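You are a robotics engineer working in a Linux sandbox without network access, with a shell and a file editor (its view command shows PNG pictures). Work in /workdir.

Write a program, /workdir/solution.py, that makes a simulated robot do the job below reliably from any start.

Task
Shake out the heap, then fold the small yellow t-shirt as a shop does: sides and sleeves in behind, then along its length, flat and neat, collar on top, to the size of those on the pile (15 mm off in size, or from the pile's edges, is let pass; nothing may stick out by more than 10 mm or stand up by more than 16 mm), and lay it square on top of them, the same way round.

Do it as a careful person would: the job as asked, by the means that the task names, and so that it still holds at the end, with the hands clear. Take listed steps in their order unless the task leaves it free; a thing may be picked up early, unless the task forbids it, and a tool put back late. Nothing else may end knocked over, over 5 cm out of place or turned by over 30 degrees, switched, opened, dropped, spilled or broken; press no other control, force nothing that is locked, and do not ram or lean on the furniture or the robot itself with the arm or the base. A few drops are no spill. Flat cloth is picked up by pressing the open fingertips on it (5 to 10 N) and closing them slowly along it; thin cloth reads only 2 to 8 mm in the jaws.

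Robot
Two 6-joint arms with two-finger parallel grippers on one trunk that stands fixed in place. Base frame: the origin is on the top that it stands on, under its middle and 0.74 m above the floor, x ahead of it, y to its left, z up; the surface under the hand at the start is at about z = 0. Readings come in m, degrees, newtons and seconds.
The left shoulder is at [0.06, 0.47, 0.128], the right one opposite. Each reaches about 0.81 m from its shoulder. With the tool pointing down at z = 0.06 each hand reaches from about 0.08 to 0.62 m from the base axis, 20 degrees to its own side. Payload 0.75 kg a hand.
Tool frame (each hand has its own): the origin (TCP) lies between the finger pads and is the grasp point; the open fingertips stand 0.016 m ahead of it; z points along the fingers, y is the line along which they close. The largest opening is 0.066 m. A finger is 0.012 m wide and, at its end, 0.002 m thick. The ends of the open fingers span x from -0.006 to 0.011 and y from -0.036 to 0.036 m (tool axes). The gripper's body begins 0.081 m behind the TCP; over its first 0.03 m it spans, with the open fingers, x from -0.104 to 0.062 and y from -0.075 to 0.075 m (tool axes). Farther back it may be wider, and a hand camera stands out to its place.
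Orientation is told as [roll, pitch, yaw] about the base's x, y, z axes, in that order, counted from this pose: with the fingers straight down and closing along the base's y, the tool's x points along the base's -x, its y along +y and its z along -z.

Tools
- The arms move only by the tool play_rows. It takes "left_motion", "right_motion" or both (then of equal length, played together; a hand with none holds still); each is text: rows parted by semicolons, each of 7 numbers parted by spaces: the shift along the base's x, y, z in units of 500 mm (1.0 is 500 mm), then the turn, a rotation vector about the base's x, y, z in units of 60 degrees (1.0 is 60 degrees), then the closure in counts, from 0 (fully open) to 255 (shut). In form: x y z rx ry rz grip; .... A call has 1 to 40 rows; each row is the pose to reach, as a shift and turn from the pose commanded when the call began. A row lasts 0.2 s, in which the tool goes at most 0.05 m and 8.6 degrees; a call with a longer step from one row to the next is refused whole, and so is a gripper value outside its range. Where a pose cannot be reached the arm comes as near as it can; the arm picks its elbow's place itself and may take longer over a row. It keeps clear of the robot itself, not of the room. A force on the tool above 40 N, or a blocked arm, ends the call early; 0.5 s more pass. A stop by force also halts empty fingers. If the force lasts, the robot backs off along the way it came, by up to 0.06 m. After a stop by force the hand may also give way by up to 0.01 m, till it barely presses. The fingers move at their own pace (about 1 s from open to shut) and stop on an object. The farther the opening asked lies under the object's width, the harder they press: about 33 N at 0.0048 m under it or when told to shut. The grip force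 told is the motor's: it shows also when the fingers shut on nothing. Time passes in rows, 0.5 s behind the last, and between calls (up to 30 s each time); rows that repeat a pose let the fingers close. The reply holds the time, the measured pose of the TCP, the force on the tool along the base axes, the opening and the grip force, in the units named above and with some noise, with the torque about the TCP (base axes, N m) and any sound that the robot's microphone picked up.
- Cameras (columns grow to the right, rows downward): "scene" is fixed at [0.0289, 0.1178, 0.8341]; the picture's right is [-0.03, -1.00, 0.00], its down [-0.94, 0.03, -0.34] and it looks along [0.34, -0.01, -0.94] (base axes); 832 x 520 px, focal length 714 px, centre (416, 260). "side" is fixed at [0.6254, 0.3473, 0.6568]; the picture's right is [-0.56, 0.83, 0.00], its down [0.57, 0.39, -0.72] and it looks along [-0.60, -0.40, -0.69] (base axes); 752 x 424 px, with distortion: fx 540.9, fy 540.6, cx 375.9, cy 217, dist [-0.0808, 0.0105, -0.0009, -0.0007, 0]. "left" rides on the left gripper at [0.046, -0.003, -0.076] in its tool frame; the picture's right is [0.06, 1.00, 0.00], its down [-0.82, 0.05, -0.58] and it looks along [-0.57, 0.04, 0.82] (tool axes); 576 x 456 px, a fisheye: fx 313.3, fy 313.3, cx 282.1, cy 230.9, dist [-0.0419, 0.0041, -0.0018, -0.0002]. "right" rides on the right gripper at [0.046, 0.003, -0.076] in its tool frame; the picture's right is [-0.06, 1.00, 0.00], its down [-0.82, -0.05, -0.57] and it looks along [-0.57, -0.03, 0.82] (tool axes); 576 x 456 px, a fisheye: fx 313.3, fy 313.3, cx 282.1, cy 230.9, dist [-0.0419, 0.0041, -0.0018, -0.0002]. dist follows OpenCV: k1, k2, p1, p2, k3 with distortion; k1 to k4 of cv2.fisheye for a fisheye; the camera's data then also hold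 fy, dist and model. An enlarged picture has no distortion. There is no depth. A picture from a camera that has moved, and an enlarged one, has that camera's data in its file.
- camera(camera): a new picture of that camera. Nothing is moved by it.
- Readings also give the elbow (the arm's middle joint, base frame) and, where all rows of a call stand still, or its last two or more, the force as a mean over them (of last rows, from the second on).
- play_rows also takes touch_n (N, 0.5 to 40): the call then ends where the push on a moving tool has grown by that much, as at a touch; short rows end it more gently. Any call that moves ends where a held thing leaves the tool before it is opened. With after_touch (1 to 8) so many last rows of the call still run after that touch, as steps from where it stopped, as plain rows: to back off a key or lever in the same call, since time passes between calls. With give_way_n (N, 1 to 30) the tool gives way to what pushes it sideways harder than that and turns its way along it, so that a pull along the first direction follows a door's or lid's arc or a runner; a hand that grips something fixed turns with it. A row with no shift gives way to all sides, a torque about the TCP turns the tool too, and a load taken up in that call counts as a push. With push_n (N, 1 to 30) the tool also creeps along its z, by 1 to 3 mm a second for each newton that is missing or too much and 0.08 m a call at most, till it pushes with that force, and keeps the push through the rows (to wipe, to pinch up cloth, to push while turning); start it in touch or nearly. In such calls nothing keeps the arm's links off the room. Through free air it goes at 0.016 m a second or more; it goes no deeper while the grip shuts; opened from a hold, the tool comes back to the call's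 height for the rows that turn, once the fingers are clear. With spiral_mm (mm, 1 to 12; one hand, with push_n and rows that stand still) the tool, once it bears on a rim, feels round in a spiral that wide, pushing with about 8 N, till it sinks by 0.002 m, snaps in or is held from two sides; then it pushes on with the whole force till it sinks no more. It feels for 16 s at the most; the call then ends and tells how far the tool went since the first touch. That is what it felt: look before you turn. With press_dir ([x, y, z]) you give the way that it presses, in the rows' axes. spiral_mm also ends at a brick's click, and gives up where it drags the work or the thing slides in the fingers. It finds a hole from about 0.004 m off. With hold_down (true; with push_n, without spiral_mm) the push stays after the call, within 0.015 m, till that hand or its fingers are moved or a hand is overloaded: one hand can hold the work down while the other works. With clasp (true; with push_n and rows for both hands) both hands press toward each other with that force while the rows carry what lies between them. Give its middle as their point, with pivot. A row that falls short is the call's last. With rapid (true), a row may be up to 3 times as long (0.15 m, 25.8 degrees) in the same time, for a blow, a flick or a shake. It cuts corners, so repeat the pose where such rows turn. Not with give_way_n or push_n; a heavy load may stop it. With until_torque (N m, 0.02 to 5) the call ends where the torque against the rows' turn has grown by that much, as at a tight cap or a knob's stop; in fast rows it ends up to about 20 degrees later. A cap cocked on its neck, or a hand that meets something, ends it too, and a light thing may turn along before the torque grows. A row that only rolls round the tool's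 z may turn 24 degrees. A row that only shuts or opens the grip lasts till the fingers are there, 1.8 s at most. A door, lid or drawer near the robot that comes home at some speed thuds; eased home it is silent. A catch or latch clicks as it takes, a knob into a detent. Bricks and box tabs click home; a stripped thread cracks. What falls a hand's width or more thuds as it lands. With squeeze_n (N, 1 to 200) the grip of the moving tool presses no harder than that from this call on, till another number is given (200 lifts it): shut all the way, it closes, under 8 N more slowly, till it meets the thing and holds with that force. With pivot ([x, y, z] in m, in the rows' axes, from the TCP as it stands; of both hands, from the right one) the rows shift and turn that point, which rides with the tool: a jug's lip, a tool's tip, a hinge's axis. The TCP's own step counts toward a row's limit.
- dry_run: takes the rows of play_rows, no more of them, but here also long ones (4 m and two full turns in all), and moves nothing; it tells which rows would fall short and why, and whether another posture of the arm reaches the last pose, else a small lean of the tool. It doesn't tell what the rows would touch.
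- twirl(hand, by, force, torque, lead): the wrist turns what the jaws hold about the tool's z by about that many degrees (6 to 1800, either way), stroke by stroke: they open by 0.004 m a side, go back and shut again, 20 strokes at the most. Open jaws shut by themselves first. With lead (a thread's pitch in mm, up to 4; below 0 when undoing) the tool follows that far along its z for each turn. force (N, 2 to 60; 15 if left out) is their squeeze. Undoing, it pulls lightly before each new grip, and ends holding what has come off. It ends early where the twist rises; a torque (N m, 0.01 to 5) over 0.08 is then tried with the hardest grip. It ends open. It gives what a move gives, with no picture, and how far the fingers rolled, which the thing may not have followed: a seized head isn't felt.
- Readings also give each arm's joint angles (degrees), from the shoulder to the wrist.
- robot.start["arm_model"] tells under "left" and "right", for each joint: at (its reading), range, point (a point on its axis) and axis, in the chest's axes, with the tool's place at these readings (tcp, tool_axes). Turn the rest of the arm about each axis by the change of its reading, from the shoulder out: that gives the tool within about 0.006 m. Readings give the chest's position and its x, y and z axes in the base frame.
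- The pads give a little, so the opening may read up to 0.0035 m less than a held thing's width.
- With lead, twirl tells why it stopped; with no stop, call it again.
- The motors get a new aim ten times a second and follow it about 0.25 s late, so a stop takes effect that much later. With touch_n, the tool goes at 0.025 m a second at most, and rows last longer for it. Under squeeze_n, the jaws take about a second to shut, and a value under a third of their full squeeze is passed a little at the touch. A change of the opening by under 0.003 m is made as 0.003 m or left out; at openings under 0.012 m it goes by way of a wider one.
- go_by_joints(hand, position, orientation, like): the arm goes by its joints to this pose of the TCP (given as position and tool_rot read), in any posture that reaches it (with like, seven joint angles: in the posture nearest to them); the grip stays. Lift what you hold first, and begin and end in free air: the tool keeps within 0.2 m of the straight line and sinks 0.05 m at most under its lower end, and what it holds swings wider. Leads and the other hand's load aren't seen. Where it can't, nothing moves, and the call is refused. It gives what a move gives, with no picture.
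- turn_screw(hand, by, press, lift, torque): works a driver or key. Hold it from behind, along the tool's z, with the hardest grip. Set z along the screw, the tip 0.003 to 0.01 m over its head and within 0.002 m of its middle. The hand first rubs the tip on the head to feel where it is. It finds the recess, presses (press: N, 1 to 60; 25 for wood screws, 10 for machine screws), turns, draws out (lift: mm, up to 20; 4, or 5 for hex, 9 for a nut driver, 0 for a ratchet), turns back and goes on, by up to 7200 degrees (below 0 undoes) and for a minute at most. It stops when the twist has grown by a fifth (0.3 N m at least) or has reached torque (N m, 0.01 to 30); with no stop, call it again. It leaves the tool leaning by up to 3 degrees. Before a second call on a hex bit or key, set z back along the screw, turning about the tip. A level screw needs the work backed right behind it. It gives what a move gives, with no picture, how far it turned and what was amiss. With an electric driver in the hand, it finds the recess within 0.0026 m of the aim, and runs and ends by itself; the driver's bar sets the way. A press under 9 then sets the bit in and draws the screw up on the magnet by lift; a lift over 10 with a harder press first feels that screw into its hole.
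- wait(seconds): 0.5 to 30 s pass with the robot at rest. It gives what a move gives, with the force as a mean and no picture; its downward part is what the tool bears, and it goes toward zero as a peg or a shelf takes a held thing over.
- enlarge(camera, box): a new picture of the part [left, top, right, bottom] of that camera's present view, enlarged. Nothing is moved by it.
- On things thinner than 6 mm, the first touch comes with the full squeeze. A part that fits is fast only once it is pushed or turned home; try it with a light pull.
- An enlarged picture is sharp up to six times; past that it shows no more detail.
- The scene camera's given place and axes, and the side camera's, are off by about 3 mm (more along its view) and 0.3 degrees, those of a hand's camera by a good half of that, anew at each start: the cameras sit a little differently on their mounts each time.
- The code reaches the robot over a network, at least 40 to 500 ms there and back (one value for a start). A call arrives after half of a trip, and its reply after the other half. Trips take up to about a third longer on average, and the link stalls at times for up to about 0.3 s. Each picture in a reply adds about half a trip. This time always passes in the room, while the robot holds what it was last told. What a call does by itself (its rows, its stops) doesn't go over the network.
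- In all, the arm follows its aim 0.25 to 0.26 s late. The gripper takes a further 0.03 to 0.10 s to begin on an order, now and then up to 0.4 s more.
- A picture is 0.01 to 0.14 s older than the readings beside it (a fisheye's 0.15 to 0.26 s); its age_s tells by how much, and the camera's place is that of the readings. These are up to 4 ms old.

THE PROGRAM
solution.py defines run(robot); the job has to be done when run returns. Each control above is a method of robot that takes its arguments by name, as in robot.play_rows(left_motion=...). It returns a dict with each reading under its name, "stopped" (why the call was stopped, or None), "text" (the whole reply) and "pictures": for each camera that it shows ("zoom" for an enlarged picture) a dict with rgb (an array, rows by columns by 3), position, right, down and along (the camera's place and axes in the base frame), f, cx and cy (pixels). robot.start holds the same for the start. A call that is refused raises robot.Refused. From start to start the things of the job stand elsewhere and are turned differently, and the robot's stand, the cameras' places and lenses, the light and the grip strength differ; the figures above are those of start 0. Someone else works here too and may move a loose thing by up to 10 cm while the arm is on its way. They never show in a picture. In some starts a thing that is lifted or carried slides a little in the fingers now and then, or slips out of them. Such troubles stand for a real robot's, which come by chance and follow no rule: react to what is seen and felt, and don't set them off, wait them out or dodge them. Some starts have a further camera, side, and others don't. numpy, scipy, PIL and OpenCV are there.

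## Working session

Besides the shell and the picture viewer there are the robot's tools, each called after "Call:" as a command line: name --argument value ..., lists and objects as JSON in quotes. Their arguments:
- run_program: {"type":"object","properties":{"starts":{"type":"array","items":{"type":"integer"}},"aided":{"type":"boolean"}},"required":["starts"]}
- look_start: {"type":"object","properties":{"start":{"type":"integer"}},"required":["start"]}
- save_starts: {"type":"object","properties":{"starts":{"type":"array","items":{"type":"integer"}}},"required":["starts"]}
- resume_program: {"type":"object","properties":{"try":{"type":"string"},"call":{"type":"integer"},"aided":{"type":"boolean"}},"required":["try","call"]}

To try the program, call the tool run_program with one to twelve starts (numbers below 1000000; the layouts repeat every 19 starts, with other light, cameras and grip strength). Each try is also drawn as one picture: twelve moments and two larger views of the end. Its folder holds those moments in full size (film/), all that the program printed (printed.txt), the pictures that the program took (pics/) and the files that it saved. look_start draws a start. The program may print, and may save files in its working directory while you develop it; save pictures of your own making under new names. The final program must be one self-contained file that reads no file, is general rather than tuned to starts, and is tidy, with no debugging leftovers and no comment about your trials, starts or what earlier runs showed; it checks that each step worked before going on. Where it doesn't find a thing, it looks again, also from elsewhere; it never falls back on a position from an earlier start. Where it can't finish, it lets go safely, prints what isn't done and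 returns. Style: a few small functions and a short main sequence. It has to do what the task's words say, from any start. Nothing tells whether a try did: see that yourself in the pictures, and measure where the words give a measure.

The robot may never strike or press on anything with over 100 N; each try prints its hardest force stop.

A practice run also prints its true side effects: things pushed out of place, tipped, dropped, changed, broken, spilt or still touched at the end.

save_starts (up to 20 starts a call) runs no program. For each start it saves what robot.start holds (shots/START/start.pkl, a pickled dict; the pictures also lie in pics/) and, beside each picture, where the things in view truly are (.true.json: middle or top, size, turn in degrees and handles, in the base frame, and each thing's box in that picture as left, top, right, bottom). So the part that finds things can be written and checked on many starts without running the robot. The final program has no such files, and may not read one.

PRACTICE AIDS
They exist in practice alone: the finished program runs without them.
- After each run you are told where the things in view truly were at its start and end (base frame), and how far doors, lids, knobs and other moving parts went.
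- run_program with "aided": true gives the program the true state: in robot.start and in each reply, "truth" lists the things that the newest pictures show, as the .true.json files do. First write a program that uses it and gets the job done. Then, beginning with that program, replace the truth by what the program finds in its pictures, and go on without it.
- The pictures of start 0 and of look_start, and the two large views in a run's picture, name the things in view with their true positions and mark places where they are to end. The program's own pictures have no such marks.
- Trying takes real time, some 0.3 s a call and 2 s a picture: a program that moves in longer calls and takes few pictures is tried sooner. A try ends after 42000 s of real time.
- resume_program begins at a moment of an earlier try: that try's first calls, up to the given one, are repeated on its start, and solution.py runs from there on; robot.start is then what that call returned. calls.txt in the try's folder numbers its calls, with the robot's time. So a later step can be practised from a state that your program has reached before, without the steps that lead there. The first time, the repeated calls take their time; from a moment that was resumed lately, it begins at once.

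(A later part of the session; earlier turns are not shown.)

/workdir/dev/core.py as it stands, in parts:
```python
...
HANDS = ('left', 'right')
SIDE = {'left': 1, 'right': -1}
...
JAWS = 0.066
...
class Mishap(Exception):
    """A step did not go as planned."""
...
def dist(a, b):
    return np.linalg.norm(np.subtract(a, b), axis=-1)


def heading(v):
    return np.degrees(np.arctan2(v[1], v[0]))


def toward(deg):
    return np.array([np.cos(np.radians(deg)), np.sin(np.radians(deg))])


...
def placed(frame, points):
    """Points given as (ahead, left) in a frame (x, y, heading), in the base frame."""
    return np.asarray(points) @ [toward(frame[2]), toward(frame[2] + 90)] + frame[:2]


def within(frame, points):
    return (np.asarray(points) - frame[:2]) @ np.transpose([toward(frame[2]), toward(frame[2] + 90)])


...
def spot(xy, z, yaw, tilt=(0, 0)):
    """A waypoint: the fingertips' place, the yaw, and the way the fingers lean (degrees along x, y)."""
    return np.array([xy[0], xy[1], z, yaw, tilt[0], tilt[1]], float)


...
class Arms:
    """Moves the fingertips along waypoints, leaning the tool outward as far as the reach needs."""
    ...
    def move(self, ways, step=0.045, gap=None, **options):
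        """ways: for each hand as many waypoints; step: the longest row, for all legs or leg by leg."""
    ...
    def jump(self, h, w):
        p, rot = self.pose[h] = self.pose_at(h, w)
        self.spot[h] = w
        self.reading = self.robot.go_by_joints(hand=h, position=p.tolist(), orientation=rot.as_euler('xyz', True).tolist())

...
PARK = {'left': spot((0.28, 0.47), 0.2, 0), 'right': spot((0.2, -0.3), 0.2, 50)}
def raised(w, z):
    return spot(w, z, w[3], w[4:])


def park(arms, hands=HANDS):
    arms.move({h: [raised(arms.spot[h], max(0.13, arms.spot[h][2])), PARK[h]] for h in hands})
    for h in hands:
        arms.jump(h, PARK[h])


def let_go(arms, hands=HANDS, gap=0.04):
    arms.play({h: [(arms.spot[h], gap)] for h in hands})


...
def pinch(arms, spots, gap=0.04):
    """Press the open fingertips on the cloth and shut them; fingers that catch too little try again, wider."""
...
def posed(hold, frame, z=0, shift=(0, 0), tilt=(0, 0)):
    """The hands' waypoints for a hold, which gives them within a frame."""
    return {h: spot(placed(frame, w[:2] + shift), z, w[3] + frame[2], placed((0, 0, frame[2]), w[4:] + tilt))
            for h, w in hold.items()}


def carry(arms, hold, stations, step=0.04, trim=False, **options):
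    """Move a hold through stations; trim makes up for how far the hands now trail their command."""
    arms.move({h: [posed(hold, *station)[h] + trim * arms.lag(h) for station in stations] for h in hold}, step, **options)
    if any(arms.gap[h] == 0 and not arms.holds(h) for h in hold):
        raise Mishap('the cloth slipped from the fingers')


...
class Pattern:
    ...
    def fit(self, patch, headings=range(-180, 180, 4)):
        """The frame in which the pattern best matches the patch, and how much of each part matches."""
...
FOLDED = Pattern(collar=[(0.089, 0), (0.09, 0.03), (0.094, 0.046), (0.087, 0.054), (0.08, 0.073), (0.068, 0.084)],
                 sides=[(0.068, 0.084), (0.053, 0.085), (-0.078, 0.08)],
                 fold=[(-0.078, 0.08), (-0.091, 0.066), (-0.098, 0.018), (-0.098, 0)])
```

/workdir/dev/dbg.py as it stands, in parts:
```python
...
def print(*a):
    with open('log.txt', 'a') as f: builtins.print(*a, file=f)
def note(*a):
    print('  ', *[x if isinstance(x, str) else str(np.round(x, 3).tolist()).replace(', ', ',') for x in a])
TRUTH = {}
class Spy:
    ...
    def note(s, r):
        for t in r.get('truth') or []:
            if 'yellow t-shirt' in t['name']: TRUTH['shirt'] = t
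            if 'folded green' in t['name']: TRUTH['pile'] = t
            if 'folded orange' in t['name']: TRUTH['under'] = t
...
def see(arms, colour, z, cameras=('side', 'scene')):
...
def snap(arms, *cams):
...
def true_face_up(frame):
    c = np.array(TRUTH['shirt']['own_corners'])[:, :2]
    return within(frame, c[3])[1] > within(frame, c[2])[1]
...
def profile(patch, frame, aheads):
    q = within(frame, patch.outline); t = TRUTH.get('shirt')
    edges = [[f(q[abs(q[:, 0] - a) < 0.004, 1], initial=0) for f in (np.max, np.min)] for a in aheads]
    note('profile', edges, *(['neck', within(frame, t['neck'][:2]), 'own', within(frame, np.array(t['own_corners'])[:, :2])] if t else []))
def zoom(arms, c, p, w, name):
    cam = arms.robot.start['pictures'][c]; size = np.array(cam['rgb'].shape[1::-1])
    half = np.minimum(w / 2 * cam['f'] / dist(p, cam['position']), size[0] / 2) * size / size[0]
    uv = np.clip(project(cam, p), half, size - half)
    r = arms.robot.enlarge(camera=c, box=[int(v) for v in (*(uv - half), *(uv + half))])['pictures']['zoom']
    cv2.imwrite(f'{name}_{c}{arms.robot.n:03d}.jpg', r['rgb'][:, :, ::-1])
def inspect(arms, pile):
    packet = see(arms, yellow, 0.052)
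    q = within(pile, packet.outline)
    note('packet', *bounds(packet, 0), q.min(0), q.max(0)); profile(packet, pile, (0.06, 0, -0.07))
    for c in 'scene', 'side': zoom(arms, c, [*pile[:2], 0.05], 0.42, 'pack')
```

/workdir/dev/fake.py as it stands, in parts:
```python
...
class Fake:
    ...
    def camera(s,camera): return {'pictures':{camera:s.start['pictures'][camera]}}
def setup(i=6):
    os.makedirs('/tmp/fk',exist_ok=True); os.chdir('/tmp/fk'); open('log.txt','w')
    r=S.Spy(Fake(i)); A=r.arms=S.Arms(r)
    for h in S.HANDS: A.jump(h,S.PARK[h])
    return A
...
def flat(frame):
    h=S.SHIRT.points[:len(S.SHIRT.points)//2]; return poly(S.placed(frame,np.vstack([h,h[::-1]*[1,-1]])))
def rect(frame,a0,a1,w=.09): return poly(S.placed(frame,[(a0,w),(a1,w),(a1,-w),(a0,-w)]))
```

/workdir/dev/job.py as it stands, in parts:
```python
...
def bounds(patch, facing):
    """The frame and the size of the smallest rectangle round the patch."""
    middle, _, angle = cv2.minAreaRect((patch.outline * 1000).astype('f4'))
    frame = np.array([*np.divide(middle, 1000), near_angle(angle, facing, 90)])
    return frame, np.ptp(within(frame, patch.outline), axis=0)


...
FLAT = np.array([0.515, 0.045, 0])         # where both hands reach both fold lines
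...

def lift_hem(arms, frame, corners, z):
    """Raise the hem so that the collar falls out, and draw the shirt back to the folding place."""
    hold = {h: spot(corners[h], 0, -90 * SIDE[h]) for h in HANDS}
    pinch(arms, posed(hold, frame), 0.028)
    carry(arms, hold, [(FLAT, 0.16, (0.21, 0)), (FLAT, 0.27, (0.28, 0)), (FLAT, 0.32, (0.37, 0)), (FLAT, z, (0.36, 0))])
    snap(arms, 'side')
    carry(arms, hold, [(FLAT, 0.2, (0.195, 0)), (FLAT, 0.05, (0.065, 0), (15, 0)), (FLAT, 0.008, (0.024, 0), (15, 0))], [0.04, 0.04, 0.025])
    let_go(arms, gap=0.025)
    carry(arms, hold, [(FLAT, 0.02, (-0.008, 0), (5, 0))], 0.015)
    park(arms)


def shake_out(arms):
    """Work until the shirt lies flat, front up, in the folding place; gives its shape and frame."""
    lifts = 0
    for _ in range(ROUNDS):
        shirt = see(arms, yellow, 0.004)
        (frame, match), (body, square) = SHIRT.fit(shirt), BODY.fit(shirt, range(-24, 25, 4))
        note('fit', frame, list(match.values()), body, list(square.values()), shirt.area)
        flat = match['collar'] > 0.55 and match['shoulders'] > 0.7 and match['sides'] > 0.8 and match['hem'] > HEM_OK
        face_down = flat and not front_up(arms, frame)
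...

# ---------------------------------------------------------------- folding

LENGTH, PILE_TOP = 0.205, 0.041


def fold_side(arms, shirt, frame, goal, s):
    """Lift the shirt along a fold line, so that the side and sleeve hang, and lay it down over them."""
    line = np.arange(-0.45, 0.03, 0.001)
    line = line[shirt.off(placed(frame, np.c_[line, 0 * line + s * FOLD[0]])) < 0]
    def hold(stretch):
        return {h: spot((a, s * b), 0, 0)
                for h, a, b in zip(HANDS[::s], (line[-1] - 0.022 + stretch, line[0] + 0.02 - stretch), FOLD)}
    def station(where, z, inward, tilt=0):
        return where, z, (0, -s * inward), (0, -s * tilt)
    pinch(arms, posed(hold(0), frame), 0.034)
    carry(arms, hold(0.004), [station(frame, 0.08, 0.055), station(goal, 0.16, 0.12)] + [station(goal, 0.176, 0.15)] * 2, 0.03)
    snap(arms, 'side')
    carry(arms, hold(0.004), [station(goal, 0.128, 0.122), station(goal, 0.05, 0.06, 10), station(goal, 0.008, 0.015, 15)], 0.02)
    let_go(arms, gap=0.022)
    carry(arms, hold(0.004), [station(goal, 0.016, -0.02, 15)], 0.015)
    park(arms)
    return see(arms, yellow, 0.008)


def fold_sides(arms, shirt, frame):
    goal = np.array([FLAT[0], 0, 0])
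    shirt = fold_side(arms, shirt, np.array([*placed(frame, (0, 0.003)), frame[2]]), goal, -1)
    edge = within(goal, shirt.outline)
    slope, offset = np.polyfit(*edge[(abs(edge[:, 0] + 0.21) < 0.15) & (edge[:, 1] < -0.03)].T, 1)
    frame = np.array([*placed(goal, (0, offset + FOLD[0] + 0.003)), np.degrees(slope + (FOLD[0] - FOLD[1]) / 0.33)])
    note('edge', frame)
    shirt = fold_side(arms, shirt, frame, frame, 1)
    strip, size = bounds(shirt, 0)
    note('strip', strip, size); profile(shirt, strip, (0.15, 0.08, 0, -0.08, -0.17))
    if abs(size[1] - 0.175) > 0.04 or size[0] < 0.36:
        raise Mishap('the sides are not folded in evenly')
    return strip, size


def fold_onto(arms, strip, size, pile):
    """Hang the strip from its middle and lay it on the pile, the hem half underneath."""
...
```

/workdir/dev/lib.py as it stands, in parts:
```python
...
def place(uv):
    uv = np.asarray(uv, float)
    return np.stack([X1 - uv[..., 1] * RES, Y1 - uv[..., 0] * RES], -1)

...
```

```bash
cd /workdir; cp dev/job.py dev/job_017.py; python3 - <<'E'
s=open('dev/job_017.py').read()
a=s.index('def lift_hem'); b=s.index('def shake_out')
s=s[:a]+'''def lift_hem(arms, frame, corners, z):
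    """Raise the hem so that the collar falls out, and draw the shirt back to the folding place."""
    def hold(inward):
        return {h: spot(corners[h] - (0, inward * SIDE[h]), 0, 0) for h in HANDS}
    pinch(arms, posed(hold(0.004), frame), 0.038)
    carry(arms, hold(0.016), [(FLAT, 0.16, (0.21, 0)), (FLAT, 0.27, (0.28, 0)), (FLAT, 0.32, (0.37, 0)), (FLAT, z, (0.36, 0))])
    carry(arms, hold(0.016), [(FLAT, 0.2, (0.18, 0)), (FLAT, 0.05, (0.05, 0), (15, 0)), (FLAT, 0.004, (0, 0), (15, 0))], [0.04, 0.04, 0.025])
    let_go(arms, gap=0.044)
    carry(arms, hold(0), [(FLAT, 0.012, (-0.004, 0), (10, 0))], 0.01)
    park(arms)


'''+s[b:]
a=s.index('# ---------------------------------------------------------------- folding')
s=s[:a]+'''# ---------------------------------------------------------------- folding

LENGTH, PILE_TOP = 0.197, 0.041


def pair(half, left, right):
    """A hold from both sides, the fingers leaning inward by so many degrees."""
    return {'left': spot((0, half), 0, -90, (0, -left)), 'right': spot((0, -half), 0, 90, (0, right))}


def pat(arms, hold, frame, places, z, gap):
    """Press the creases down with the open fingertips."""
    carry(arms, hold, [(frame, z + 0.11, places[0])] + [(frame, z + up, place) for place in places for up in (0.055, 0.018, 0, 0, 0.055)],
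          0.048, gap=gap)
    park(arms, hold)


def fold_side(arms, shirt, frame, goal, s):
    """Lift the shirt along a fold line, so that the side and sleeve hang, and lay it down over them."""
    line = np.arange(-0.45, 0.03, 0.001)
    line = line[shirt.off(placed(frame, np.c_[line, 0 * line + s * FOLD[0]])) < 0]
    def hold(stretch):
        return {h: spot((a, s * b), 0, 0)
                for h, a, b in zip(HANDS[::s], (line[-1] - 0.024 + stretch, line[0] + 0.02 - stretch), FOLD)}
    def station(where, z, inward, tilt=0):
        return where, z, (0, -s * inward), (0, -s * tilt)
    pinch(arms, posed(hold(0), frame), 0.036)
    carry(arms, hold(0.004), [station(frame, 0.08, 0.055), station(goal, 0.16, 0.12)], 0.03)
    carry(arms, hold(0.004), [station(goal, 0.16, 0.152)] * 3, 0.03, trim=True)
    carry(arms, hold(0.004), [station(goal, 0.132, 0.126), station(goal, 0.05, 0.057 - END / 2, 15), station(goal, 0.016, 0.013 - END, 28)], 0.02)
    let_go(arms, gap=0.02)
    carry(arms, hold(0.004), [station(goal, 0.06, -0.009 - END, 25)], 0.018)
    park(arms)
    return see(arms, yellow, 0.008)


def fold_sides(arms, shirt, frame):
    goal = np.array([FLAT[0], END - 0.004, 0])
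    shirt = fold_side(arms, shirt, frame, goal, -1)
    edge = within(goal, shirt.outline)
    slope, offset = np.polyfit(*edge[(abs(edge[:, 0] + 0.21) < 0.15) & (edge[:, 1] < -0.03)].T, 1)
    frame = np.array([*placed(goal, (0, offset + FOLD[0] - 0.001)), np.degrees(slope + (FOLD[0] - FOLD[1]) / 0.33)])
    note('edge', frame)
    shirt = fold_side(arms, shirt, frame, frame, 1)
    strip, size = bounds(shirt, 0)
    note('strip', strip, size); profile(shirt, strip, (0.15, 0.08, 0, -0.08, -0.17))
    if abs(size[1] - 0.165) > 0.045 or size[0] < 0.36:
        raise Mishap('the sides are not folded in evenly')
    pat(arms, pair(size[1] / 2 - 0.02, 24, 24), strip, [(a, 0) for a in (0.12, 0.035, -0.05, -0.135)], 0.002, 0.043)
    return strip


def fold_onto(arms, shirt, pile):
    """Hang the strip from its middle and lay it on the pile, the hem half underneath."""
    def station(ahead, z, tilt=0):
        return pile, PILE_TOP + z, (ahead, 0.002), (tilt, 0)
    strip, size = bounds(shirt, 0)
    note('strip1', strip, size); profile(shirt, strip, np.array([0.35, 0.15, -0.1, -0.35]) * size[0])
    a, b = within(strip, shirt.outline).T
    sides = b[abs(a) < 0.04]
    crease = np.array([*placed(strip, (size[0] / 2 - LENGTH, (sides.max() + sides.min()) / 2)), strip[2]])
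    slack, taut = pair(0.034, 34, 42), pair(0.043, 30, 42)
    pinch(arms, posed(pair(0.04, 34, 42), crease), 0.042)
    carry(arms, slack, [(crease, 0.06, (0.04, 0)), (crease, 0.18, (0.155, 0)), (crease, 0.27, (0.15, 0))] if PEEL else [(crease, 0.06), (crease, 0.285)], 0.03)
    carry(arms, slack, [station(0.135, 0.25), station(0.112, 0.225)], 0.03)
    snap(arms, 'side')
    carry(arms, slack, [station(0.105, 0.185), station(0.058, 0.157)], 0.022, trim=True)
    carry(arms, taut, [station(-0.011, 0.1, 5)], 0.022, trim=True)
    carry(arms, taut, [station(-0.056, 0.05, 12), station(-0.076, 0.022, 20)], 0.022, trim=True)
    let_go(arms, gap=0.024)
    carry(arms, taut, [station(-0.1, 0.07, 15)], 0.015, trim=True)
    carry(arms, pair(0.12, 0, 0), [station(-0.09, 0.14)])
    park(arms)


def pat_packet(arms, pile, aheads=(-0.056, 0.035)):
    pat(arms, {'left': spot((0, 0), 0, -90)}, pile, [(a, b) for a in aheads for b in (-0.02, 0.02, 0.058, -0.058)], PILE_TOP + 0.008, 0.048)


def square_up(arms, pile, half):
    """Nudge the shoulders in from both sides."""
    z, at = PILE_TOP + 0.006, (0.035, 0)
    carry(arms, pair(0.135, 25, 25), [(pile, 0.15, at), (pile, z + 0.03, at)], 0.045, gap=0.05)
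    carry(arms, pair(0.13, 25, 25), [(pile, z, at)], 0.015, trim=True)
    carry(arms, pair(half, 25, 25), [(pile, z, at)] * 2, 0.012, trim=True)
    carry(arms, pair(0.125, 25, 25), [(pile, z + 0.01, at)], 0.02)
    park(arms)


# ---------------------------------------------------------------- the pile

def find_pile(arms, colour, z, facing=0, about=(0.36, 0.42)):
    """Look for the pile beside the mat, with the fixed cameras and then with the left hand's."""
    h = 'left'
    for cameras in ['side', 'scene'], [h], [h]:
        view = spot((0.13, 0.17), 0.2, -70) if 'scene' in cameras else spot((max(0.24, about[0] - 0.1), min(about[1], 0.48)), 0.27, 0)
        arms.move({h: [raised(arms.spot[h], 0.2), view, view]}, gap=JAWS)
        try:
            patch = see(arms, colour, z, cameras)
        except Mishap:
            continue
        frame, match = FOLDED.fit(patch, range(-88, 89, 4)) if colour is green else (bounds(patch, facing)[0], {'': 1})
        note('pile', cameras[-1], frame, list(match.values()), patch.area)
        if patch.area > 0.026 and np.mean(list(match.values())) > 0.7:
            return frame
        about = patch.middle
    raise Mishap('the pile is not to be found')


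def draw_pile(arms, pile, goal):
    """Slide the pile, by pressing on its top, to where both hands reach it."""
    h = 'left'
    for _ in range(3):
        on = spot(pile, PILE_TOP + 0.003, -40)
        arms.move({h: [raised(on, 0.13), raised(on, 0.065), on]}, [0.048, 0.045, 0.01], JAWS)
        arms.move({h: [on] * 4}, push_n=7)
        arms.move({h: [spot(goal, on[2], on[3] + goal[2] - pile[2])] * 2}, 0.02, push_n=7)
        park(arms, [h])
        pile, match = FOLDED.fit(see(arms, green, 0.03), range(-88, 89, 4))
        note('drawn', pile, list(match.values()))
        if dist(pile[:2], goal[:2]) < 0.03 and abs(pile[2] - goal[2]) < 12:
            return pile
    raise Mishap('the pile would not slide')


def push_pile(arms, pile, goal, way):
    """Push the pile along an arc by its lowest shirt; way is the side pushed toward, in degrees from the collar."""
    def behind(frame, back):
        facing = frame[2] + way
        return spot(frame[:2] - back * toward(facing), 0.012, frame[2] - way, 32 * toward(facing))
    h, half = 'left', 0.085 if way else 0.094
    bend = (pile + goal) / 2
    bend[:2] = pile[:2] + dist(pile[:2], goal[:2]) / 2 * toward(pile[2] + way)
    arc = [behind((1 - t) ** 2 * pile + 2 * t * (1 - t) * bend + t * t * goal, half) for t in np.linspace(0, 1, 5)]
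    start, off = behind(pile, half + 0.035), raised(behind(goal, half + 0.035), 0.025)
    arms.move({h: [raised(arms.spot[h], 0.17), raised(start, 0.17), raised(start, 0.04), start]}, [0.048] * 3 + [0.015], JAWS)
    arms.move({h: arc + [arc[-1], off, raised(off, 0.17)]}, [0.012] + [0.018] * 6 + [0.045])


def return_pile(arms, pile, home):
    for _ in range(4):
        turn = np.clip(2 * heading(home - pile) - 180 - pile[2], home[2] - 10, home[2] + 10) - pile[2]
        ahead, left = within(pile + (0, 0, turn / 2), home[:2])
        note('return', pile, home, turn, ahead, left)
        if dist(pile[:2], home[:2]) < 0.025 or max(ahead, left) < 0.02:
            return
        if ahead > min(0.03, left):
            goal, way = np.array([*placed(pile, (ahead, 0)), pile[2]]), 0
        else:
            goal, way = np.array([*home[:2], pile[2] + np.clip(turn, -200 * left, 200 * left)]), 90
        push_pile(arms, pile, goal, way)
        pile = find_pile(arms, yellow, 0.05, goal[2], goal)
'''
open('dev/job.py','w').write(s)
E
cat > dev/v5.py <<'E'

STARTS = [1900, 1983, 2003, 2043, 2064, 2106, 2127, 1941, 1961, 521, 2023, 2084]
V = STARTS.index(START) if START in STARTS else 0
ROUNDS, LIMIT, HEM_OK = 14, 130, 0.4
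NARROW, PEEL, DRAG = V % 2, V // 2 % 2, (V // 4 + V + V // 2) % 2
FOLD = (0.072, 0.07) if NARROW else (0.077, 0.075)
END = 0.02 * DRAG
def front_up(arms, frame):
    zoom(arms, 'scene', [*placed(frame, (-0.03, 0)), 0], 0.24, 'face')
    note('FACE', str(true_face_up(frame)), frame)
    return True
def stereo(arms, pile):
    for b in -0.035, 0.035:
        w = spot(placed(pile, (-0.1, b)), 0.19, pile[2])
        arms.move({'left': [raised(arms.spot['left'], 0.2), w, w, w]}, gap=JAWS)
        arms.robot.camera(camera='left'); note('stereo', arms.robot.n, pile)
    park(arms, ['left'])
def main(arms):
    for h in HANDS:
        arms.jump(h, PARK[h])
    note('VARIANT narrow peel drag', [NARROW, PEEL, DRAG])
    strip = fold_sides(arms, *shake_out(arms))
    home = find_pile(arms, green, 0.03)
    pile = draw_pile(arms, home, np.array([0.31, strip[1] + 0.178, 0]))
    fold_onto(arms, see(arms, yellow, 0.008), pile)
    inspect(arms, pile); stereo(arms, pile)
    pat_packet(arms, pile)
    inspect(arms, pile); stereo(arms, pile)
    square_up(arms, pile, 0.07)
    inspect(arms, pile)
    pat_packet(arms, pile, (0.035,))
    inspect(arms, pile); stereo(arms, pile)
    return_pile(arms, pile, home)
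    inspect(arms, np.array([*TRUTH['pile']['centre'][:2], TRUTH['pile']['yaw'] + 90]))
def run(robot):
    robot = Spy(robot)
    arms = robot.arms = Arms(robot)
    try:
        main(arms)
    except Mishap as e:
        note('MISHAP', str(e))
E
cat dev/core.py dev/job.py dev/dbg.py dev/v5.py > solution.py
cat > dev/k2.py <<'E'
from fake import *
H=[[0.339,0.412,-35],[0.398,0.424,26],[0.3,0.453,-12],[0.417,0.479,1],[0.416,0.441,-32],[0.434,0.466,-24],[0.347,0.374,23],[0.396,0.43,30]]
A=setup(2)
for v in (0,1):
    S.PEEL=v; S.END=.02*v
    f=np.array([.65,.06,2]); S.lift_hem(A,f,{'left':np.array((-.367,.127)),'right':np.array((-.367,-.127))},.38)
    g=np.array([.515,-.0,0]); st=np.array([.32,.008,0])
    S.fold_side(A,flat(S.FLAT),S.FLAT,g,-1); S.fold_side(A,flat(g),g,g,1)
    S.pat(A,S.pair(.055,24,24),st,[(a,0) for a in (.12,.035,-.05,-.135)],.002,.043)
    p=np.array([.315,.2,3*(2*v-1)])
    S.fold_onto(A,rect(st,-.195,.195,.075),p); S.stereo(A,p); S.pat_packet(A,p); S.square_up(A,p,.07)
def fp(a,c,z,f,g):
    a.move({'left':[S.raised(a.spot['left'],.2),S.spot((0.13, 0.17), 0.2, -70)]}); return g
S.find_pile=fp
for h in H: S.return_pile(A,np.array([.315,.19,0]),np.array(h))
print(''.join(l for l in open('log.txt') if '!!' in l or 'return [' in l), A.reading['time_s'])
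E
cd dev; python3 k2.py | cut -c1-200
```

```text
   return [0.315,0.19,0.0] [0.339,0.412,-35.0] -25.0 -0.025 0.222
   return [0.339,0.412,-25.0] [0.339,0.412,-35.0] -20.0 0.0 0.0
   return [0.315,0.19,0.0] [0.398,0.424,26.0] 16.0 0.115 0.22
   return [0.43,0.19,0.0] [0.398,0.424,26.0] 16.0 0.001 0.236
   return [0.398,0.424,16.0] [0.398,0.424,26.0] 0.0 0.0 0.0
   return [0.315,0.19,0.0] [0.3,0.453,-12.0] -2.0 -0.02 0.263
   return [0.3,0.453,-2.0] [0.3,0.453,-12.0] -20.0 0.0 0.0
   return [0.315,0.19,0.0] [0.417,0.479,1.0] -9.0 0.079 0.296
   return [0.394,0.19,0.0] [0.417,0.479,1.0] -9.0 0.0 0.29
   return [0.417,0.479,-9.0] [0.417,0.479,1.0] 0.0 0.0 0.0
   return [0.315,0.19,0.0] [0.416,0.441,-32.0] -42.0 0.004 0.271
   return [0.416,0.441,-42.0] [0.416,0.441,-32.0] 0.0 0.0 0.0
   return [0.315,0.19,0.0] [0.434,0.466,-24.0] -34.0 0.033 0.299
   return [0.348,0.19,0.0] [0.434,0.466,-24.0] -34.0 0.001 0.289
   return [0.434,0.466,-34.0] [0.434,0.466,-24.0] 0.0 0.0 0.0
   return [0.315,0.19,0.0] [0.347,0.374,23.0] 13.0 0.053 0.179
   return [0.368,0.19,0.0] [0.347,0.374,23.0] 13.0 0.0 0.185
   return [0.347,0.374,13.0] [0.347,0.374,23.0] 0.0 0.0 0.0
   return [0.315,0.19,0.0] [0.396,0.43,30.0] 20.0 0.121 0.222
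   return [0.436,0.19,0.0] [0.396,0.43,30.0] 20.0 0.002 0.243
   return [0.396,0.43,20.0] [0.396,0.43,30.0] 0.0 0.0 0.0
 412.49999999999994
```

Call:
run_program --starts '[1900,1983,2003,2043,2064,2106,2127,1941,1961,521,2023,2084]' --aided true

```text
start 1900: the program ran to its end; ended at 366 s after 171 calls; force stops 0; side effects: none; picture: runs/018_start1900/film.png
truly, at the start (base frame, m): small yellow t-shirt middle [0.334, 0.095, 0.023], its own corners (two of the hem, then the upper outer ends) [[0.269, 0.031, 0.002], [0.36, 0.019, 0.014], [0.426, 0.051, 0.01], [0.25, 0.163, 0.001]], the middle of its top edge [0.441, 0.124, 0.013], 24% lying open; lens fluid bottle middle [0.345, -0.217, 0.037], turned -90.0 degrees; white dropper nozzle middle [0.275, -0.217, 0.014], turned 90.0 degrees; blue dropper cap middle [0.21, -0.217, 0.01], turned 90.0 degrees; folded green t-shirt middle [0.339, 0.412, 0.03], turned -125.0 degrees; folded orange t-shirt middle [0.34, 0.416, 0.01], turned -128.0 degrees; green tray middle [0.515, -0.31, 0.011], turned -90.0 degrees; red cloth middle [0.301, -0.399, 0.017], its own corners [[0.217, -0.335, 0.01], [0.269, -0.381, 0.001], [0.283, -0.527, 0.001], [0.403, -0.385, 0.001]], 29% lying open
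truly, at the end (base frame, m): small yellow t-shirt middle [0.35, 0.422, 0.052], its own corners (two of the hem, then the upper outer ends) [[0.434, 0.358, 0.043], [0.441, 0.501, 0.043], [0.403, 0.416, 0.048], [0.385, 0.432, 0.048]], the middle of its top edge [0.431, 0.366, 0.049], 30% lying open; blue dropper cap middle [0.21, -0.217, 0.01], turned 90.0 degrees; white dropper nozzle middle [0.275, -0.217, 0.014], turned 90.0 degrees; red cloth middle [0.301, -0.399, 0.017], its own corners [[0.217, -0.335, 0.01], [0.269, -0.381, 0.001], [0.283, -0.527, 0.001], [0.403, -0.385, 0.001]], 29% lying open; lens fluid bottle middle [0.345, -0.217, 0.037], turned -90.0 degrees; green tray middle [0.515, -0.31, 0.011], turned -90.0 degrees; folded green t-shirt middle [0.357, 0.422, 0.03], turned -104.0 degrees; folded orange t-shirt middle [0.36, 0.416, 0.01], turned -110.0 degrees

start 1983: the program ran to its end; ended at 305 s after 152 calls; force stops 0; side effects: none; picture: runs/018_start1983/film.png
truly, at the start (base frame, m): small yellow t-shirt middle [0.337, 0.096, 0.023], its own corners (two of the hem, then the upper outer ends) [[0.302, 0.012, 0.002], [0.391, 0.035, 0.015], [0.441, 0.091, 0.01], [0.234, 0.125, 0.001]], the middle of its top edge [0.426, 0.164, 0.013], 24% lying open; lens fluid bottle middle [0.345, -0.217, 0.037], turned -90.0 degrees; white dropper nozzle middle [0.275, -0.217, 0.014], turned 90.0 degrees; blue dropper cap middle [0.21, -0.217, 0.01], turned 90.0 degrees; folded green t-shirt middle [0.415, 0.385, 0.03], turned -104.0 degrees; folded orange t-shirt middle [0.42, 0.389, 0.01], turned -106.0 degrees; green tray middle [0.515, -0.31, 0.011], turned -90.0 degrees
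truly, at the end (base frame, m): small yellow t-shirt middle [0.418, 0.387, 0.053], its own corners (two of the hem, then the upper outer ends) [[0.505, 0.395, 0.043], [0.501, 0.357, 0.05], [0.466, 0.409, 0.053], [0.475, 0.353, 0.061]], the middle of its top edge [0.509, 0.353, 0.045], 26% lying open; blue dropper cap middle [0.21, -0.217, 0.01], turned 90.0 degrees; white dropper nozzle middle [0.275, -0.217, 0.014], turned 90.0 degrees; lens fluid bottle middle [0.345, -0.217, 0.037], turned -90.0 degrees; red cloth middle [0.301, -0.399, 0.017], its own corners [[0.217, -0.335, 0.01], [0.269, -0.381, 0.001], [0.283, -0.527, 0.001], [0.404, -0.385, 0.001]], 29% lying open; green tray middle [0.515, -0.31, 0.011], turned -90.0 degrees; folded green t-shirt middle [0.434, 0.384, 0.03], turned -102.0 degrees; folded orange t-shirt middle [0.434, 0.387, 0.01], turned -104.0 degrees

start 2003: the program ran to its end; ended at 320 s after 163 calls; force stops 0; side effects: none; picture: runs/018_start2003/film.png
truly, at the start (base frame, m): small yellow t-shirt middle [0.33, 0.115, 0.025], its own corners (two of the hem, then the upper outer ends) [[0.347, 0.089, 0.001], [0.426, 0.074, 0.002], [0.382, 0.052, 0.005], [0.283, 0.154, 0.008]], the middle of its top edge [0.352, 0.009, 0.002], 25% lying open; folded green t-shirt middle [0.417, 0.479, 0.03], turned -89.0 degrees; folded orange t-shirt middle [0.423, 0.485, 0.01], turned -92.0 degrees; lens fluid bottle middle [0.345, -0.217, 0.037], turned -90.0 degrees; white dropper nozzle middle [0.275, -0.217, 0.014], turned 90.0 degrees; blue dropper cap middle [0.21, -0.217, 0.01], turned 90.0 degrees; red cloth middle [0.301, -0.399, 0.017], its own corners [[0.217, -0.335, 0.01], [0.269, -0.381, 0.001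], [0.283, -0.527, 0.001], [0.403, -0.385, 0.001]], 29% lying open; green tray middle [0.515, -0.31, 0.011], turned -90.0 degrees
truly, at the end (base frame, m): small yellow t-shirt middle [0.411, 0.491, 0.053], its own corners (two of the hem, then the upper outer ends) [[0.462, 0.593, 0.024], [0.49, 0.475, 0.054], [0.46, 0.484, 0.061], [0.461, 0.519, 0.044]], the middle of its top edge [0.513, 0.491, 0.052], 29% lying open; blue dropper cap middle [0.21, -0.217, 0.01], turned 90.0 degrees; white dropper nozzle middle [0.275, -0.217, 0.014], turned 90.0 degrees; lens fluid bottle middle [0.345, -0.217, 0.037], turned -90.0 degrees; red cloth middle [0.301, -0.399, 0.017], its own corners [[0.217, -0.335, 0.01], [0.269, -0.381, 0.001], [0.283, -0.527, 0.001], [0.403, -0.385, 0.001]], 29% lying open; green tray middle [0.515, -0.31, 0.011], turned -90.0 degrees; nylon glide ring middle [0.12, -0.645, 0.006], turned 90.0 degrees

start 2043: the program ran to its end; ended at 353 s after 157 calls; force stops 0; side effects: prop pile was pushed out of place; prop pile was pushed out of place; picture: runs/018_start2043/film.png
truly, at the start (base frame, m): small yellow t-shirt middle [0.345, 0.106, 0.023], its own corners (two of the hem, then the upper outer ends) [[0.421, 0.056, 0.002], [0.414, 0.148, 0.015], [0.369, 0.206, 0.01], [0.296, 0.01, 0.001]], the middle of its top edge [0.294, 0.205, 0.013], 24% lying open; lens fluid bottle middle [0.345, -0.217, 0.037], turned -90.0 degrees; white dropper nozzle middle [0.275, -0.217, 0.014], turned 90.0 degrees; blue dropper cap middle [0.21, -0.217, 0.01], turned 90.0 degrees; folded green t-shirt middle [0.396, 0.43, 0.03], turned -60.0 degrees; folded orange t-shirt middle [0.397, 0.437, 0.01], turned -62.0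 degrees; green tray middle [0.515, -0.31, 0.011], turned -90.0 degrees; red cloth middle [0.301, -0.399, 0.017], its own corners [[0.217, -0.335, 0.01], [0.269, -0.381, 0.001], [0.283, -0.527, 0.001], [0.404, -0.385, 0.001]], 29% lying open
truly, at the end (base frame, m): small yellow t-shirt middle [0.413, 0.474, 0.052], its own corners (two of the hem, then the upper outer ends) [[0.483, 0.411, 0.045], [0.412, 0.379, 0.048], [0.455, 0.435, 0.05], [0.396, 0.416, 0.058]], the middle of its top edge [0.472, 0.394, 0.042], 29% lying open; blue dropper cap middle [0.21, -0.217, 0.01], turned 90.0 degrees; white dropper nozzle middle [0.275, -0.217, 0.014], turned 90.0 degrees; red cloth middle [0.301, -0.399, 0.017], its own corners [[0.217, -0.335, 0.01], [0.269, -0.381, 0.001], [0.283, -0.527, 0.001], [0.404, -0.385, 0.001]], 29% lying open; lens fluid bottle middle [0.345, -0.217, 0.037], turned -90.0 degrees; green tray middle [0.515, -0.31, 0.011], turned -90.0 degrees; folded orange t-shirt middle [0.381, 0.44, 0.01], turned -170.0 degrees

start 2064: the program ran to its end; ended at 327 s after 161 calls; force stops 0; side effects: none; picture: runs/018_start2064/film.png
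truly, at the start (base frame, m): small yellow t-shirt middle [0.329, 0.098, 0.023], its own corners (two of the hem, then the upper outer ends) [[0.239, 0.079, 0.002], [0.31, 0.019, 0.014], [0.383, 0.01, 0.01], [0.294, 0.199, 0.001]], the middle of its top edge [0.435, 0.064, 0.013], 24% lying open; lens fluid bottle middle [0.345, -0.217, 0.037], turned -90.0 degrees; white dropper nozzle middle [0.275, -0.217, 0.014], turned 90.0 degrees; blue dropper cap middle [0.21, -0.217, 0.01], turned 90.0 degrees; folded green t-shirt middle [0.322, 0.454, 0.03], turned -95.0 degrees; green tray middle [0.515, -0.31, 0.011], turned -90.0 degrees; folded orange t-shirt middle [0.327, 0.458, 0.01], turned -97.0 degrees; red cloth middle [0.301, -0.399, 0.017], its own corners [[0.217, -0.335, 0.01], [0.269, -0.381, 0.001], [0.283, -0.527, 0.001], [0.404, -0.385, 0.001]], 29% lying open
truly, at the end (base frame, m): small yellow t-shirt middle [0.302, 0.435, 0.046], its own corners (two of the hem, then the upper outer ends) [[0.351, 0.511, 0.046], [0.383, 0.388, 0.041], [0.375, 0.449, 0.042], [0.367, 0.403, 0.053]], the middle of its top edge [0.407, 0.382, 0.04], 29% lying open; blue dropper cap middle [0.21, -0.217, 0.01], turned 90.0 degrees; white dropper nozzle middle [0.275, -0.217, 0.014], turned 90.0 degrees; red cloth middle [0.301, -0.399, 0.017], its own corners [[0.217, -0.335, 0.01], [0.269, -0.381, 0.001], [0.283, -0.527, 0.001], [0.404, -0.385, 0.001]], 29% lying open; lens fluid bottle middle [0.345, -0.217, 0.037], turned -90.0 degrees; green tray middle [0.515, -0.31, 0.011], turned -90.0 degrees; folded green t-shirt middle [0.316, 0.486, 0.03], turned -95.0 degrees; folded orange t-shirt middle [0.319, 0.481, 0.01], turned -97.0 degrees

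start 2106: the program ran to its end; ended at 314 s after 158 calls; force stops 0; side effects: none; picture: runs/018_start2106/film.png
truly, at the start (base frame, m): small yellow t-shirt middle [0.346, 0.108, 0.025], its own corners (two of the hem, then the upper outer ends) [[0.316, 0.096, 0.001], [0.286, 0.022, 0.002], [0.274, 0.07, 0.005], [0.394, 0.145, 0.008]], the middle of its top edge [0.237, 0.109, 0.002], 25% lying open; lens fluid bottle middle [0.345, -0.217, 0.037], turned -90.0 degrees; white dropper nozzle middle [0.275, -0.217, 0.014], turned 90.0 degrees; blue dropper cap middle [0.21, -0.217, 0.01], turned 90.0 degrees; green tray middle [0.515, -0.31, 0.011], turned -90.0 degrees; folded green t-shirt middle [0.434, 0.465, 0.03], turned -114.0 degrees; red cloth middle [0.301, -0.399, 0.017], its own corners [[0.217, -0.335, 0.01], [0.269, -0.381, 0.001], [0.283, -0.527, 0.001], [0.403, -0.385, 0.001]], 29% lying open; folded orange t-shirt middle [0.437, 0.467, 0.01], turned -117.0 degrees
truly, at the end (base frame, m): small yellow t-shirt middle [0.42, 0.442, 0.052], its own corners (two of the hem, then the upper outer ends) [[0.536, 0.452, 0.046], [0.469, 0.35, 0.041], [0.455, 0.428, 0.045], [0.421, 0.394, 0.063]], the middle of its top edge [0.486, 0.374, 0.044], 26% lying open; blue dropper cap middle [0.21, -0.217, 0.01], turned 90.0 degrees; white dropper nozzle middle [0.275, -0.217, 0.014], turned 90.0 degrees; red cloth middle [0.301, -0.399, 0.017], its own corners [[0.217, -0.335, 0.01], [0.269, -0.381, 0.001], [0.283, -0.527, 0.001], [0.403, -0.385, 0.001]], 29% lying open; lens fluid bottle middle [0.345, -0.217, 0.037], turned -90.0 degrees; green tray middle [0.515, -0.31, 0.011], turned -90.0 degrees

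start 2127: the program ran to its end; ended at 345 s after 159 calls; force stops 0; side effects: none; picture: runs/018_start2127/film.png
truly, at the start (base frame, m): small yellow t-shirt middle [0.342, 0.097, 0.025], its own corners (two of the hem, then the upper outer ends) [[0.32, 0.119, 0.001], [0.24, 0.121, 0.002], [0.28, 0.15, 0.005], [0.394, 0.065, 0.008]], the middle of its top edge [0.303, 0.197, 0.002], 25% lying open; lens fluid bottle middle [0.345, -0.217, 0.037], turned -90.0 degrees; folded green t-shirt middle [0.339, 0.39, 0.03], turned -105.0 degrees; white dropper nozzle middle [0.275, -0.217, 0.014], turned 90.0 degrees; folded orange t-shirt middle [0.343, 0.393, 0.01], turned -107.0 degrees; blue dropper cap middle [0.21, -0.217, 0.01], turned 90.0 degrees; green tray middle [0.515, -0.31, 0.011], turned -90.0 degrees; red cloth middle [0.301, -0.399, 0.017], its own corners [[0.217, -0.335, 0.01], [0.269, -0.381, 0.001], [0.283, -0.527, 0.001], [0.404, -0.385, 0.001]], 29% lying open
truly, at the end (base frame, m): small yellow t-shirt middle [0.316, 0.389, 0.053], its own corners (two of the hem, then the upper outer ends) [[0.389, 0.425, 0.045], [0.391, 0.348, 0.045], [0.354, 0.372, 0.068], [0.384, 0.382, 0.06]], the middle of its top edge [0.414, 0.379, 0.05], 28% lying open; blue dropper cap middle [0.21, -0.217, 0.01], turned 90.0 degrees; white dropper nozzle middle [0.275, -0.217, 0.014], turned 90.0 degrees; lens fluid bottle middle [0.345, -0.217, 0.037], turned -90.0 degrees; red cloth middle [0.301, -0.399, 0.017], its own corners [[0.217, -0.335, 0.01], [0.269, -0.381, 0.001], [0.283, -0.527, 0.001], [0.404, -0.385, 0.001]], 29% lying open; folded green t-shirt middle [0.333, 0.39, 0.03], turned -93.0 degrees; folded orange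 t-shirt middle [0.337, 0.394, 0.01], turned -95.0 degrees; green tray middle [0.515, -0.31, 0.011], turned -90.0 degrees

start 1941: the program ran to its end; ended at 317 s after 170 calls; force stops 0; side effects: none; picture: runs/018_start1941/film.png
truly, at the start (base frame, m): small yellow t-shirt middle [0.335, 0.115, 0.023], its own corners (two of the hem, then the upper outer ends) [[0.392, 0.186, 0.002], [0.3, 0.188, 0.015], [0.238, 0.148, 0.01], [0.426, 0.058, 0.001]], the middle of its top edge [0.231, 0.073, 0.013], 24% lying open; lens fluid bottle middle [0.345, -0.217, 0.037], turned -90.0 degrees; white dropper nozzle middle [0.275, -0.217, 0.014], turned 90.0 degrees; blue dropper cap middle [0.21, -0.217, 0.01], turned 90.0 degrees; folded green t-shirt middle [0.324, 0.409, 0.03], turned -105.0 degrees; folded orange t-shirt middle [0.328, 0.412, 0.01], turned -108.0 degrees; green tray middle [0.515, -0.31, 0.011], turned -90.0 degrees; red cloth middle [0.301, -0.399, 0.017], its own corners [[0.217, -0.335, 0.01], [0.269, -0.381, 0.001], [0.283, -0.527, 0.001], [0.404, -0.385, 0.001]], 29% lying open
truly, at the end (base frame, m): small yellow t-shirt middle [0.316, 0.405, 0.051], its own corners (two of the hem, then the upper outer ends) [[0.395, 0.463, 0.045], [0.407, 0.383, 0.045], [0.351, 0.433, 0.047], [0.364, 0.371, 0.057]], the middle of its top edge [0.414, 0.389, 0.044], 29% lying open; blue dropper cap middle [0.21, -0.217, 0.01], turned 90.0 degrees; white dropper nozzle middle [0.275, -0.217, 0.014], turned 90.0 degrees; red cloth middle [0.301, -0.399, 0.017], its own corners [[0.217, -0.335, 0.01], [0.269, -0.381, 0.001], [0.283, -0.527, 0.001], [0.404, -0.385, 0.001]], 29% lying open; lens fluid bottle middle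 [0.345, -0.217, 0.037], turned -90.0 degrees; folded green t-shirt middle [0.32, 0.427, 0.03], turned -89.0 degrees; folded orange t-shirt middle [0.327, 0.424, 0.01], turned -92.0 degrees; green tray middle [0.515, -0.31, 0.011], turned -90.0 degrees; nylon glide ring middle [0.12, -0.645, 0.006], turned 90.0 degrees

start 1961: the program ran to its end; ended at 303 s after 164 calls; force stops 0; side effects: none; picture: runs/018_start1961/film.png
truly, at the start (base frame, m): small yellow t-shirt middle [0.331, 0.096, 0.023], its own corners (two of the hem, then the upper outer ends) [[0.251, 0.052, 0.002], [0.336, 0.016, 0.015], [0.409, 0.028, 0.01], [0.268, 0.183, 0.001]], the middle of its top edge [0.443, 0.095, 0.013], 24% lying open; lens fluid bottle middle [0.345, -0.217, 0.037], turned -90.0 degrees; white dropper nozzle middle [0.275, -0.217, 0.014], turned 90.0 degrees; blue dropper cap middle [0.21, -0.217, 0.01], turned 90.0 degrees; folded green t-shirt middle [0.398, 0.423, 0.03], turned -64.0 degrees; folded orange t-shirt middle [0.399, 0.433, 0.01], turned -67.0 degrees; green tray middle [0.515, -0.31, 0.011], turned -90.0 degrees; red cloth middle [0.301, -0.399, 0.017], its own corners [[0.217, -0.335, 0.01], [0.269, -0.381, 0.001], [0.283, -0.527, 0.001], [0.403, -0.385, 0.001]], 29% lying open
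truly, at the end (base frame, m): small yellow t-shirt middle [0.376, 0.42, 0.053], its own corners (two of the hem, then the upper outer ends) [[0.404, 0.518, 0.045], [0.446, 0.459, 0.052], [0.379, 0.469, 0.046], [0.436, 0.433, 0.061]], the middle of its top edge [0.458, 0.476, 0.044], 28% lying open; blue dropper cap middle [0.21, -0.217, 0.01], turned 90.0 degrees; white dropper nozzle middle [0.275, -0.217, 0.014], turned 90.0 degrees; red cloth middle [0.301, -0.399, 0.017], its own corners [[0.217, -0.335, 0.01], [0.269, -0.381, 0.001], [0.283, -0.527, 0.001], [0.403, -0.385, 0.001]], 29% lying open; lens fluid bottle middle [0.345, -0.217, 0.037], turned -90.0 degrees; green tray middle [0.515, -0.31, 0.011], turned -90.0 degrees; folded green t-shirt middle [0.388, 0.429, 0.03], turned -52.0 degrees; folded orange t-shirt middle [0.386, 0.424, 0.01], turned -54.0 degrees; nylon glide ring middle [0.12, -0.645, 0.006], turned 90.0 degrees

start 521: the program ran to its end; ended at 148 s after 64 calls; force stops 0; side effects: none; picture: runs/018_start521/film.png
truly, at the start (base frame, m): small yellow t-shirt middle [0.329, 0.115, 0.025], its own corners (two of the hem, then the upper outer ends) [[0.347, 0.089, 0.001], [0.426, 0.074, 0.002], [0.382, 0.052, 0.005], [0.283, 0.154, 0.008]], the middle of its top edge [0.352, 0.009, 0.002], 25% lying open; lens fluid bottle middle [0.345, -0.217, 0.037], turned -90.0 degrees; white dropper nozzle middle [0.275, -0.217, 0.014], turned 90.0 degrees; blue dropper cap middle [0.21, -0.217, 0.01], turned 90.0 degrees; folded green t-shirt middle [0.417, 0.48, 0.03], turned -89.0 degrees; folded orange t-shirt middle [0.423, 0.485, 0.01], turned -92.0 degrees; green tray middle [0.515, -0.31, 0.011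], turned -90.0 degrees; red cloth middle [0.301, -0.399, 0.017], its own corners [[0.217, -0.335, 0.01], [0.269, -0.381, 0.001], [0.283, -0.527, 0.001], [0.404, -0.385, 0.001]], 29% lying open
truly, at the end (base frame, m): small yellow t-shirt middle [0.469, 0.043, 0.008], its own corners (two of the hem, then the upper outer ends) [[0.551, 0.254, 0.013], [0.365, 0.12, 0.003], [0.427, -0.151, 0.01], [0.314, 0.093, 0.009]], the middle of its top edge [0.45, -0.101, 0.006], 53% lying open; blue dropper cap middle [0.21, -0.217, 0.01], turned 90.0 degrees; folded green t-shirt middle [0.417, 0.48, 0.03], turned -89.0 degrees; white dropper nozzle middle [0.275, -0.217, 0.014], turned 90.0 degrees; lens fluid bottle middle [0.345, -0.217, 0.037], turned -90.0 degrees; red cloth middle [0.301, -0.399, 0.017], its own corners [[0.217, -0.335, 0.01], [0.269, -0.381, 0.001], [0.283, -0.527, 0.001], [0.404, -0.385, 0.001]], 29% lying open; folded orange t-shirt middle [0.423, 0.485, 0.01], turned -92.0 degrees; green tray middle [0.515, -0.31, 0.011], turned -90.0 degrees; nylon glide ring middle [0.12, -0.645, 0.006], turned 90.0 degrees

start 2023: the program ran to its end; ended at 144 s after 64 calls; force stops 0; side effects: none; picture: runs/018_start2023/film.png
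truly, at the start (base frame, m): small yellow t-shirt middle [0.341, 0.098, 0.023], its own corners (two of the hem, then the upper outer ends) [[0.347, 0.007, 0.002], [0.416, 0.067, 0.014], [0.436, 0.138, 0.01], [0.236, 0.079, 0.001]], the middle of its top edge [0.391, 0.198, 0.013], 24% lying open; lens fluid bottle middle [0.345, -0.217, 0.037], turned -90.0 degrees; folded green t-shirt middle [0.323, 0.438, 0.03], turned -79.0 degrees; white dropper nozzle middle [0.275, -0.217, 0.014], turned 90.0 degrees; folded orange t-shirt middle [0.327, 0.448, 0.01], turned -81.0 degrees; blue dropper cap middle [0.21, -0.217, 0.01], turned 90.0 degrees; green tray middle [0.515, -0.31, 0.011], turned -90.0 degrees; red cloth middle [0.301, -0.399, 0.017], its own corners [[0.217, -0.335, 0.01], [0.269, -0.381, 0.001], [0.283, -0.527, 0.001], [0.403, -0.385, 0.001]], 29% lying open
truly, at the end (base frame, m): small yellow t-shirt middle [0.461, 0.087, 0.008], its own corners (two of the hem, then the upper outer ends) [[0.511, -0.153, 0.004], [0.373, 0.042, 0.011], [0.552, 0.22, 0.017], [0.286, 0.001, 0.001]], the middle of its top edge [0.396, 0.214, 0.002], 55% lying open; folded green t-shirt middle [0.323, 0.438, 0.03], turned -79.0 degrees; folded orange t-shirt middle [0.327, 0.448, 0.01], turned -81.0 degrees; blue dropper cap middle [0.21, -0.217, 0.01], turned 90.0 degrees; white dropper nozzle middle [0.275, -0.217, 0.014], turned 90.0 degrees; red cloth middle [0.301, -0.399, 0.017], its own corners [[0.217, -0.335, 0.01], [0.269, -0.381, 0.001], [0.283, -0.527, 0.001], [0.403, -0.385, 0.001]], 29% lying open; lens fluid bottle middle [0.345, -0.217, 0.037], turned -90.0 degrees; green tray middle [0.515, -0.31, 0.011], turned -90.0 degrees; nylon glide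 ring middle [0.12, -0.645, 0.006], turned 90.0 degrees

start 2084: the program ran to its end; ended at 360 s after 168 calls; force stops 0; side effects: none; picture: runs/018_start2084/film.png
truly, at the start (base frame, m): small yellow t-shirt middle [0.325, 0.111, 0.025], its own corners (two of the hem, then the upper outer ends) [[0.354, 0.097, 0.001], [0.43, 0.124, 0.002], [0.402, 0.083, 0.005], [0.266, 0.122, 0.008]], the middle of its top edge [0.397, 0.03, 0.002], 25% lying open; folded green t-shirt middle [0.416, 0.441, 0.03], turned -122.0 degrees; folded orange t-shirt middle [0.417, 0.446, 0.01], turned -124.0 degrees; lens fluid bottle middle [0.345, -0.217, 0.037], turned -90.0 degrees; white dropper nozzle middle [0.275, -0.217, 0.014], turned 90.0 degrees; blue dropper cap middle [0.21, -0.217, 0.01], turned 90.0 degrees; red cloth middle [0.301, -0.399, 0.017], its own corners [[0.217, -0.335, 0.01], [0.269, -0.381, 0.001], [0.283, -0.527, 0.001], [0.403, -0.385, 0.001]], 29% lying open; green tray middle [0.515, -0.31, 0.011], turned -90.0 degrees
truly, at the end (base frame, m): small yellow t-shirt middle [0.427, 0.45, 0.054], its own corners (two of the hem, then the upper outer ends) [[0.487, 0.389, 0.046], [0.526, 0.442, 0.049], [0.434, 0.393, 0.056], [0.478, 0.484, 0.054]], the middle of its top edge [0.51, 0.412, 0.042], 26% lying open; blue dropper cap middle [0.21, -0.217, 0.01], turned 90.0 degrees; white dropper nozzle middle [0.275, -0.217, 0.014], turned 90.0 degrees; red cloth middle [0.301, -0.399, 0.017], its own corners [[0.217, -0.335, 0.01], [0.269, -0.381, 0.001], [0.283, -0.527, 0.001], [0.403, -0.385, 0.001]], 29% lying open; lens fluid bottle middle [0.345, -0.217, 0.037], turned -90.0 degrees; green tray middle [0.515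, -0.31, 0.011], turned -90.0 degrees; folded green t-shirt middle [0.429, 0.443, 0.03], turned -126.0 degrees; folded orange t-shirt middle [0.426, 0.444, 0.01], turned -127.0 degrees
```

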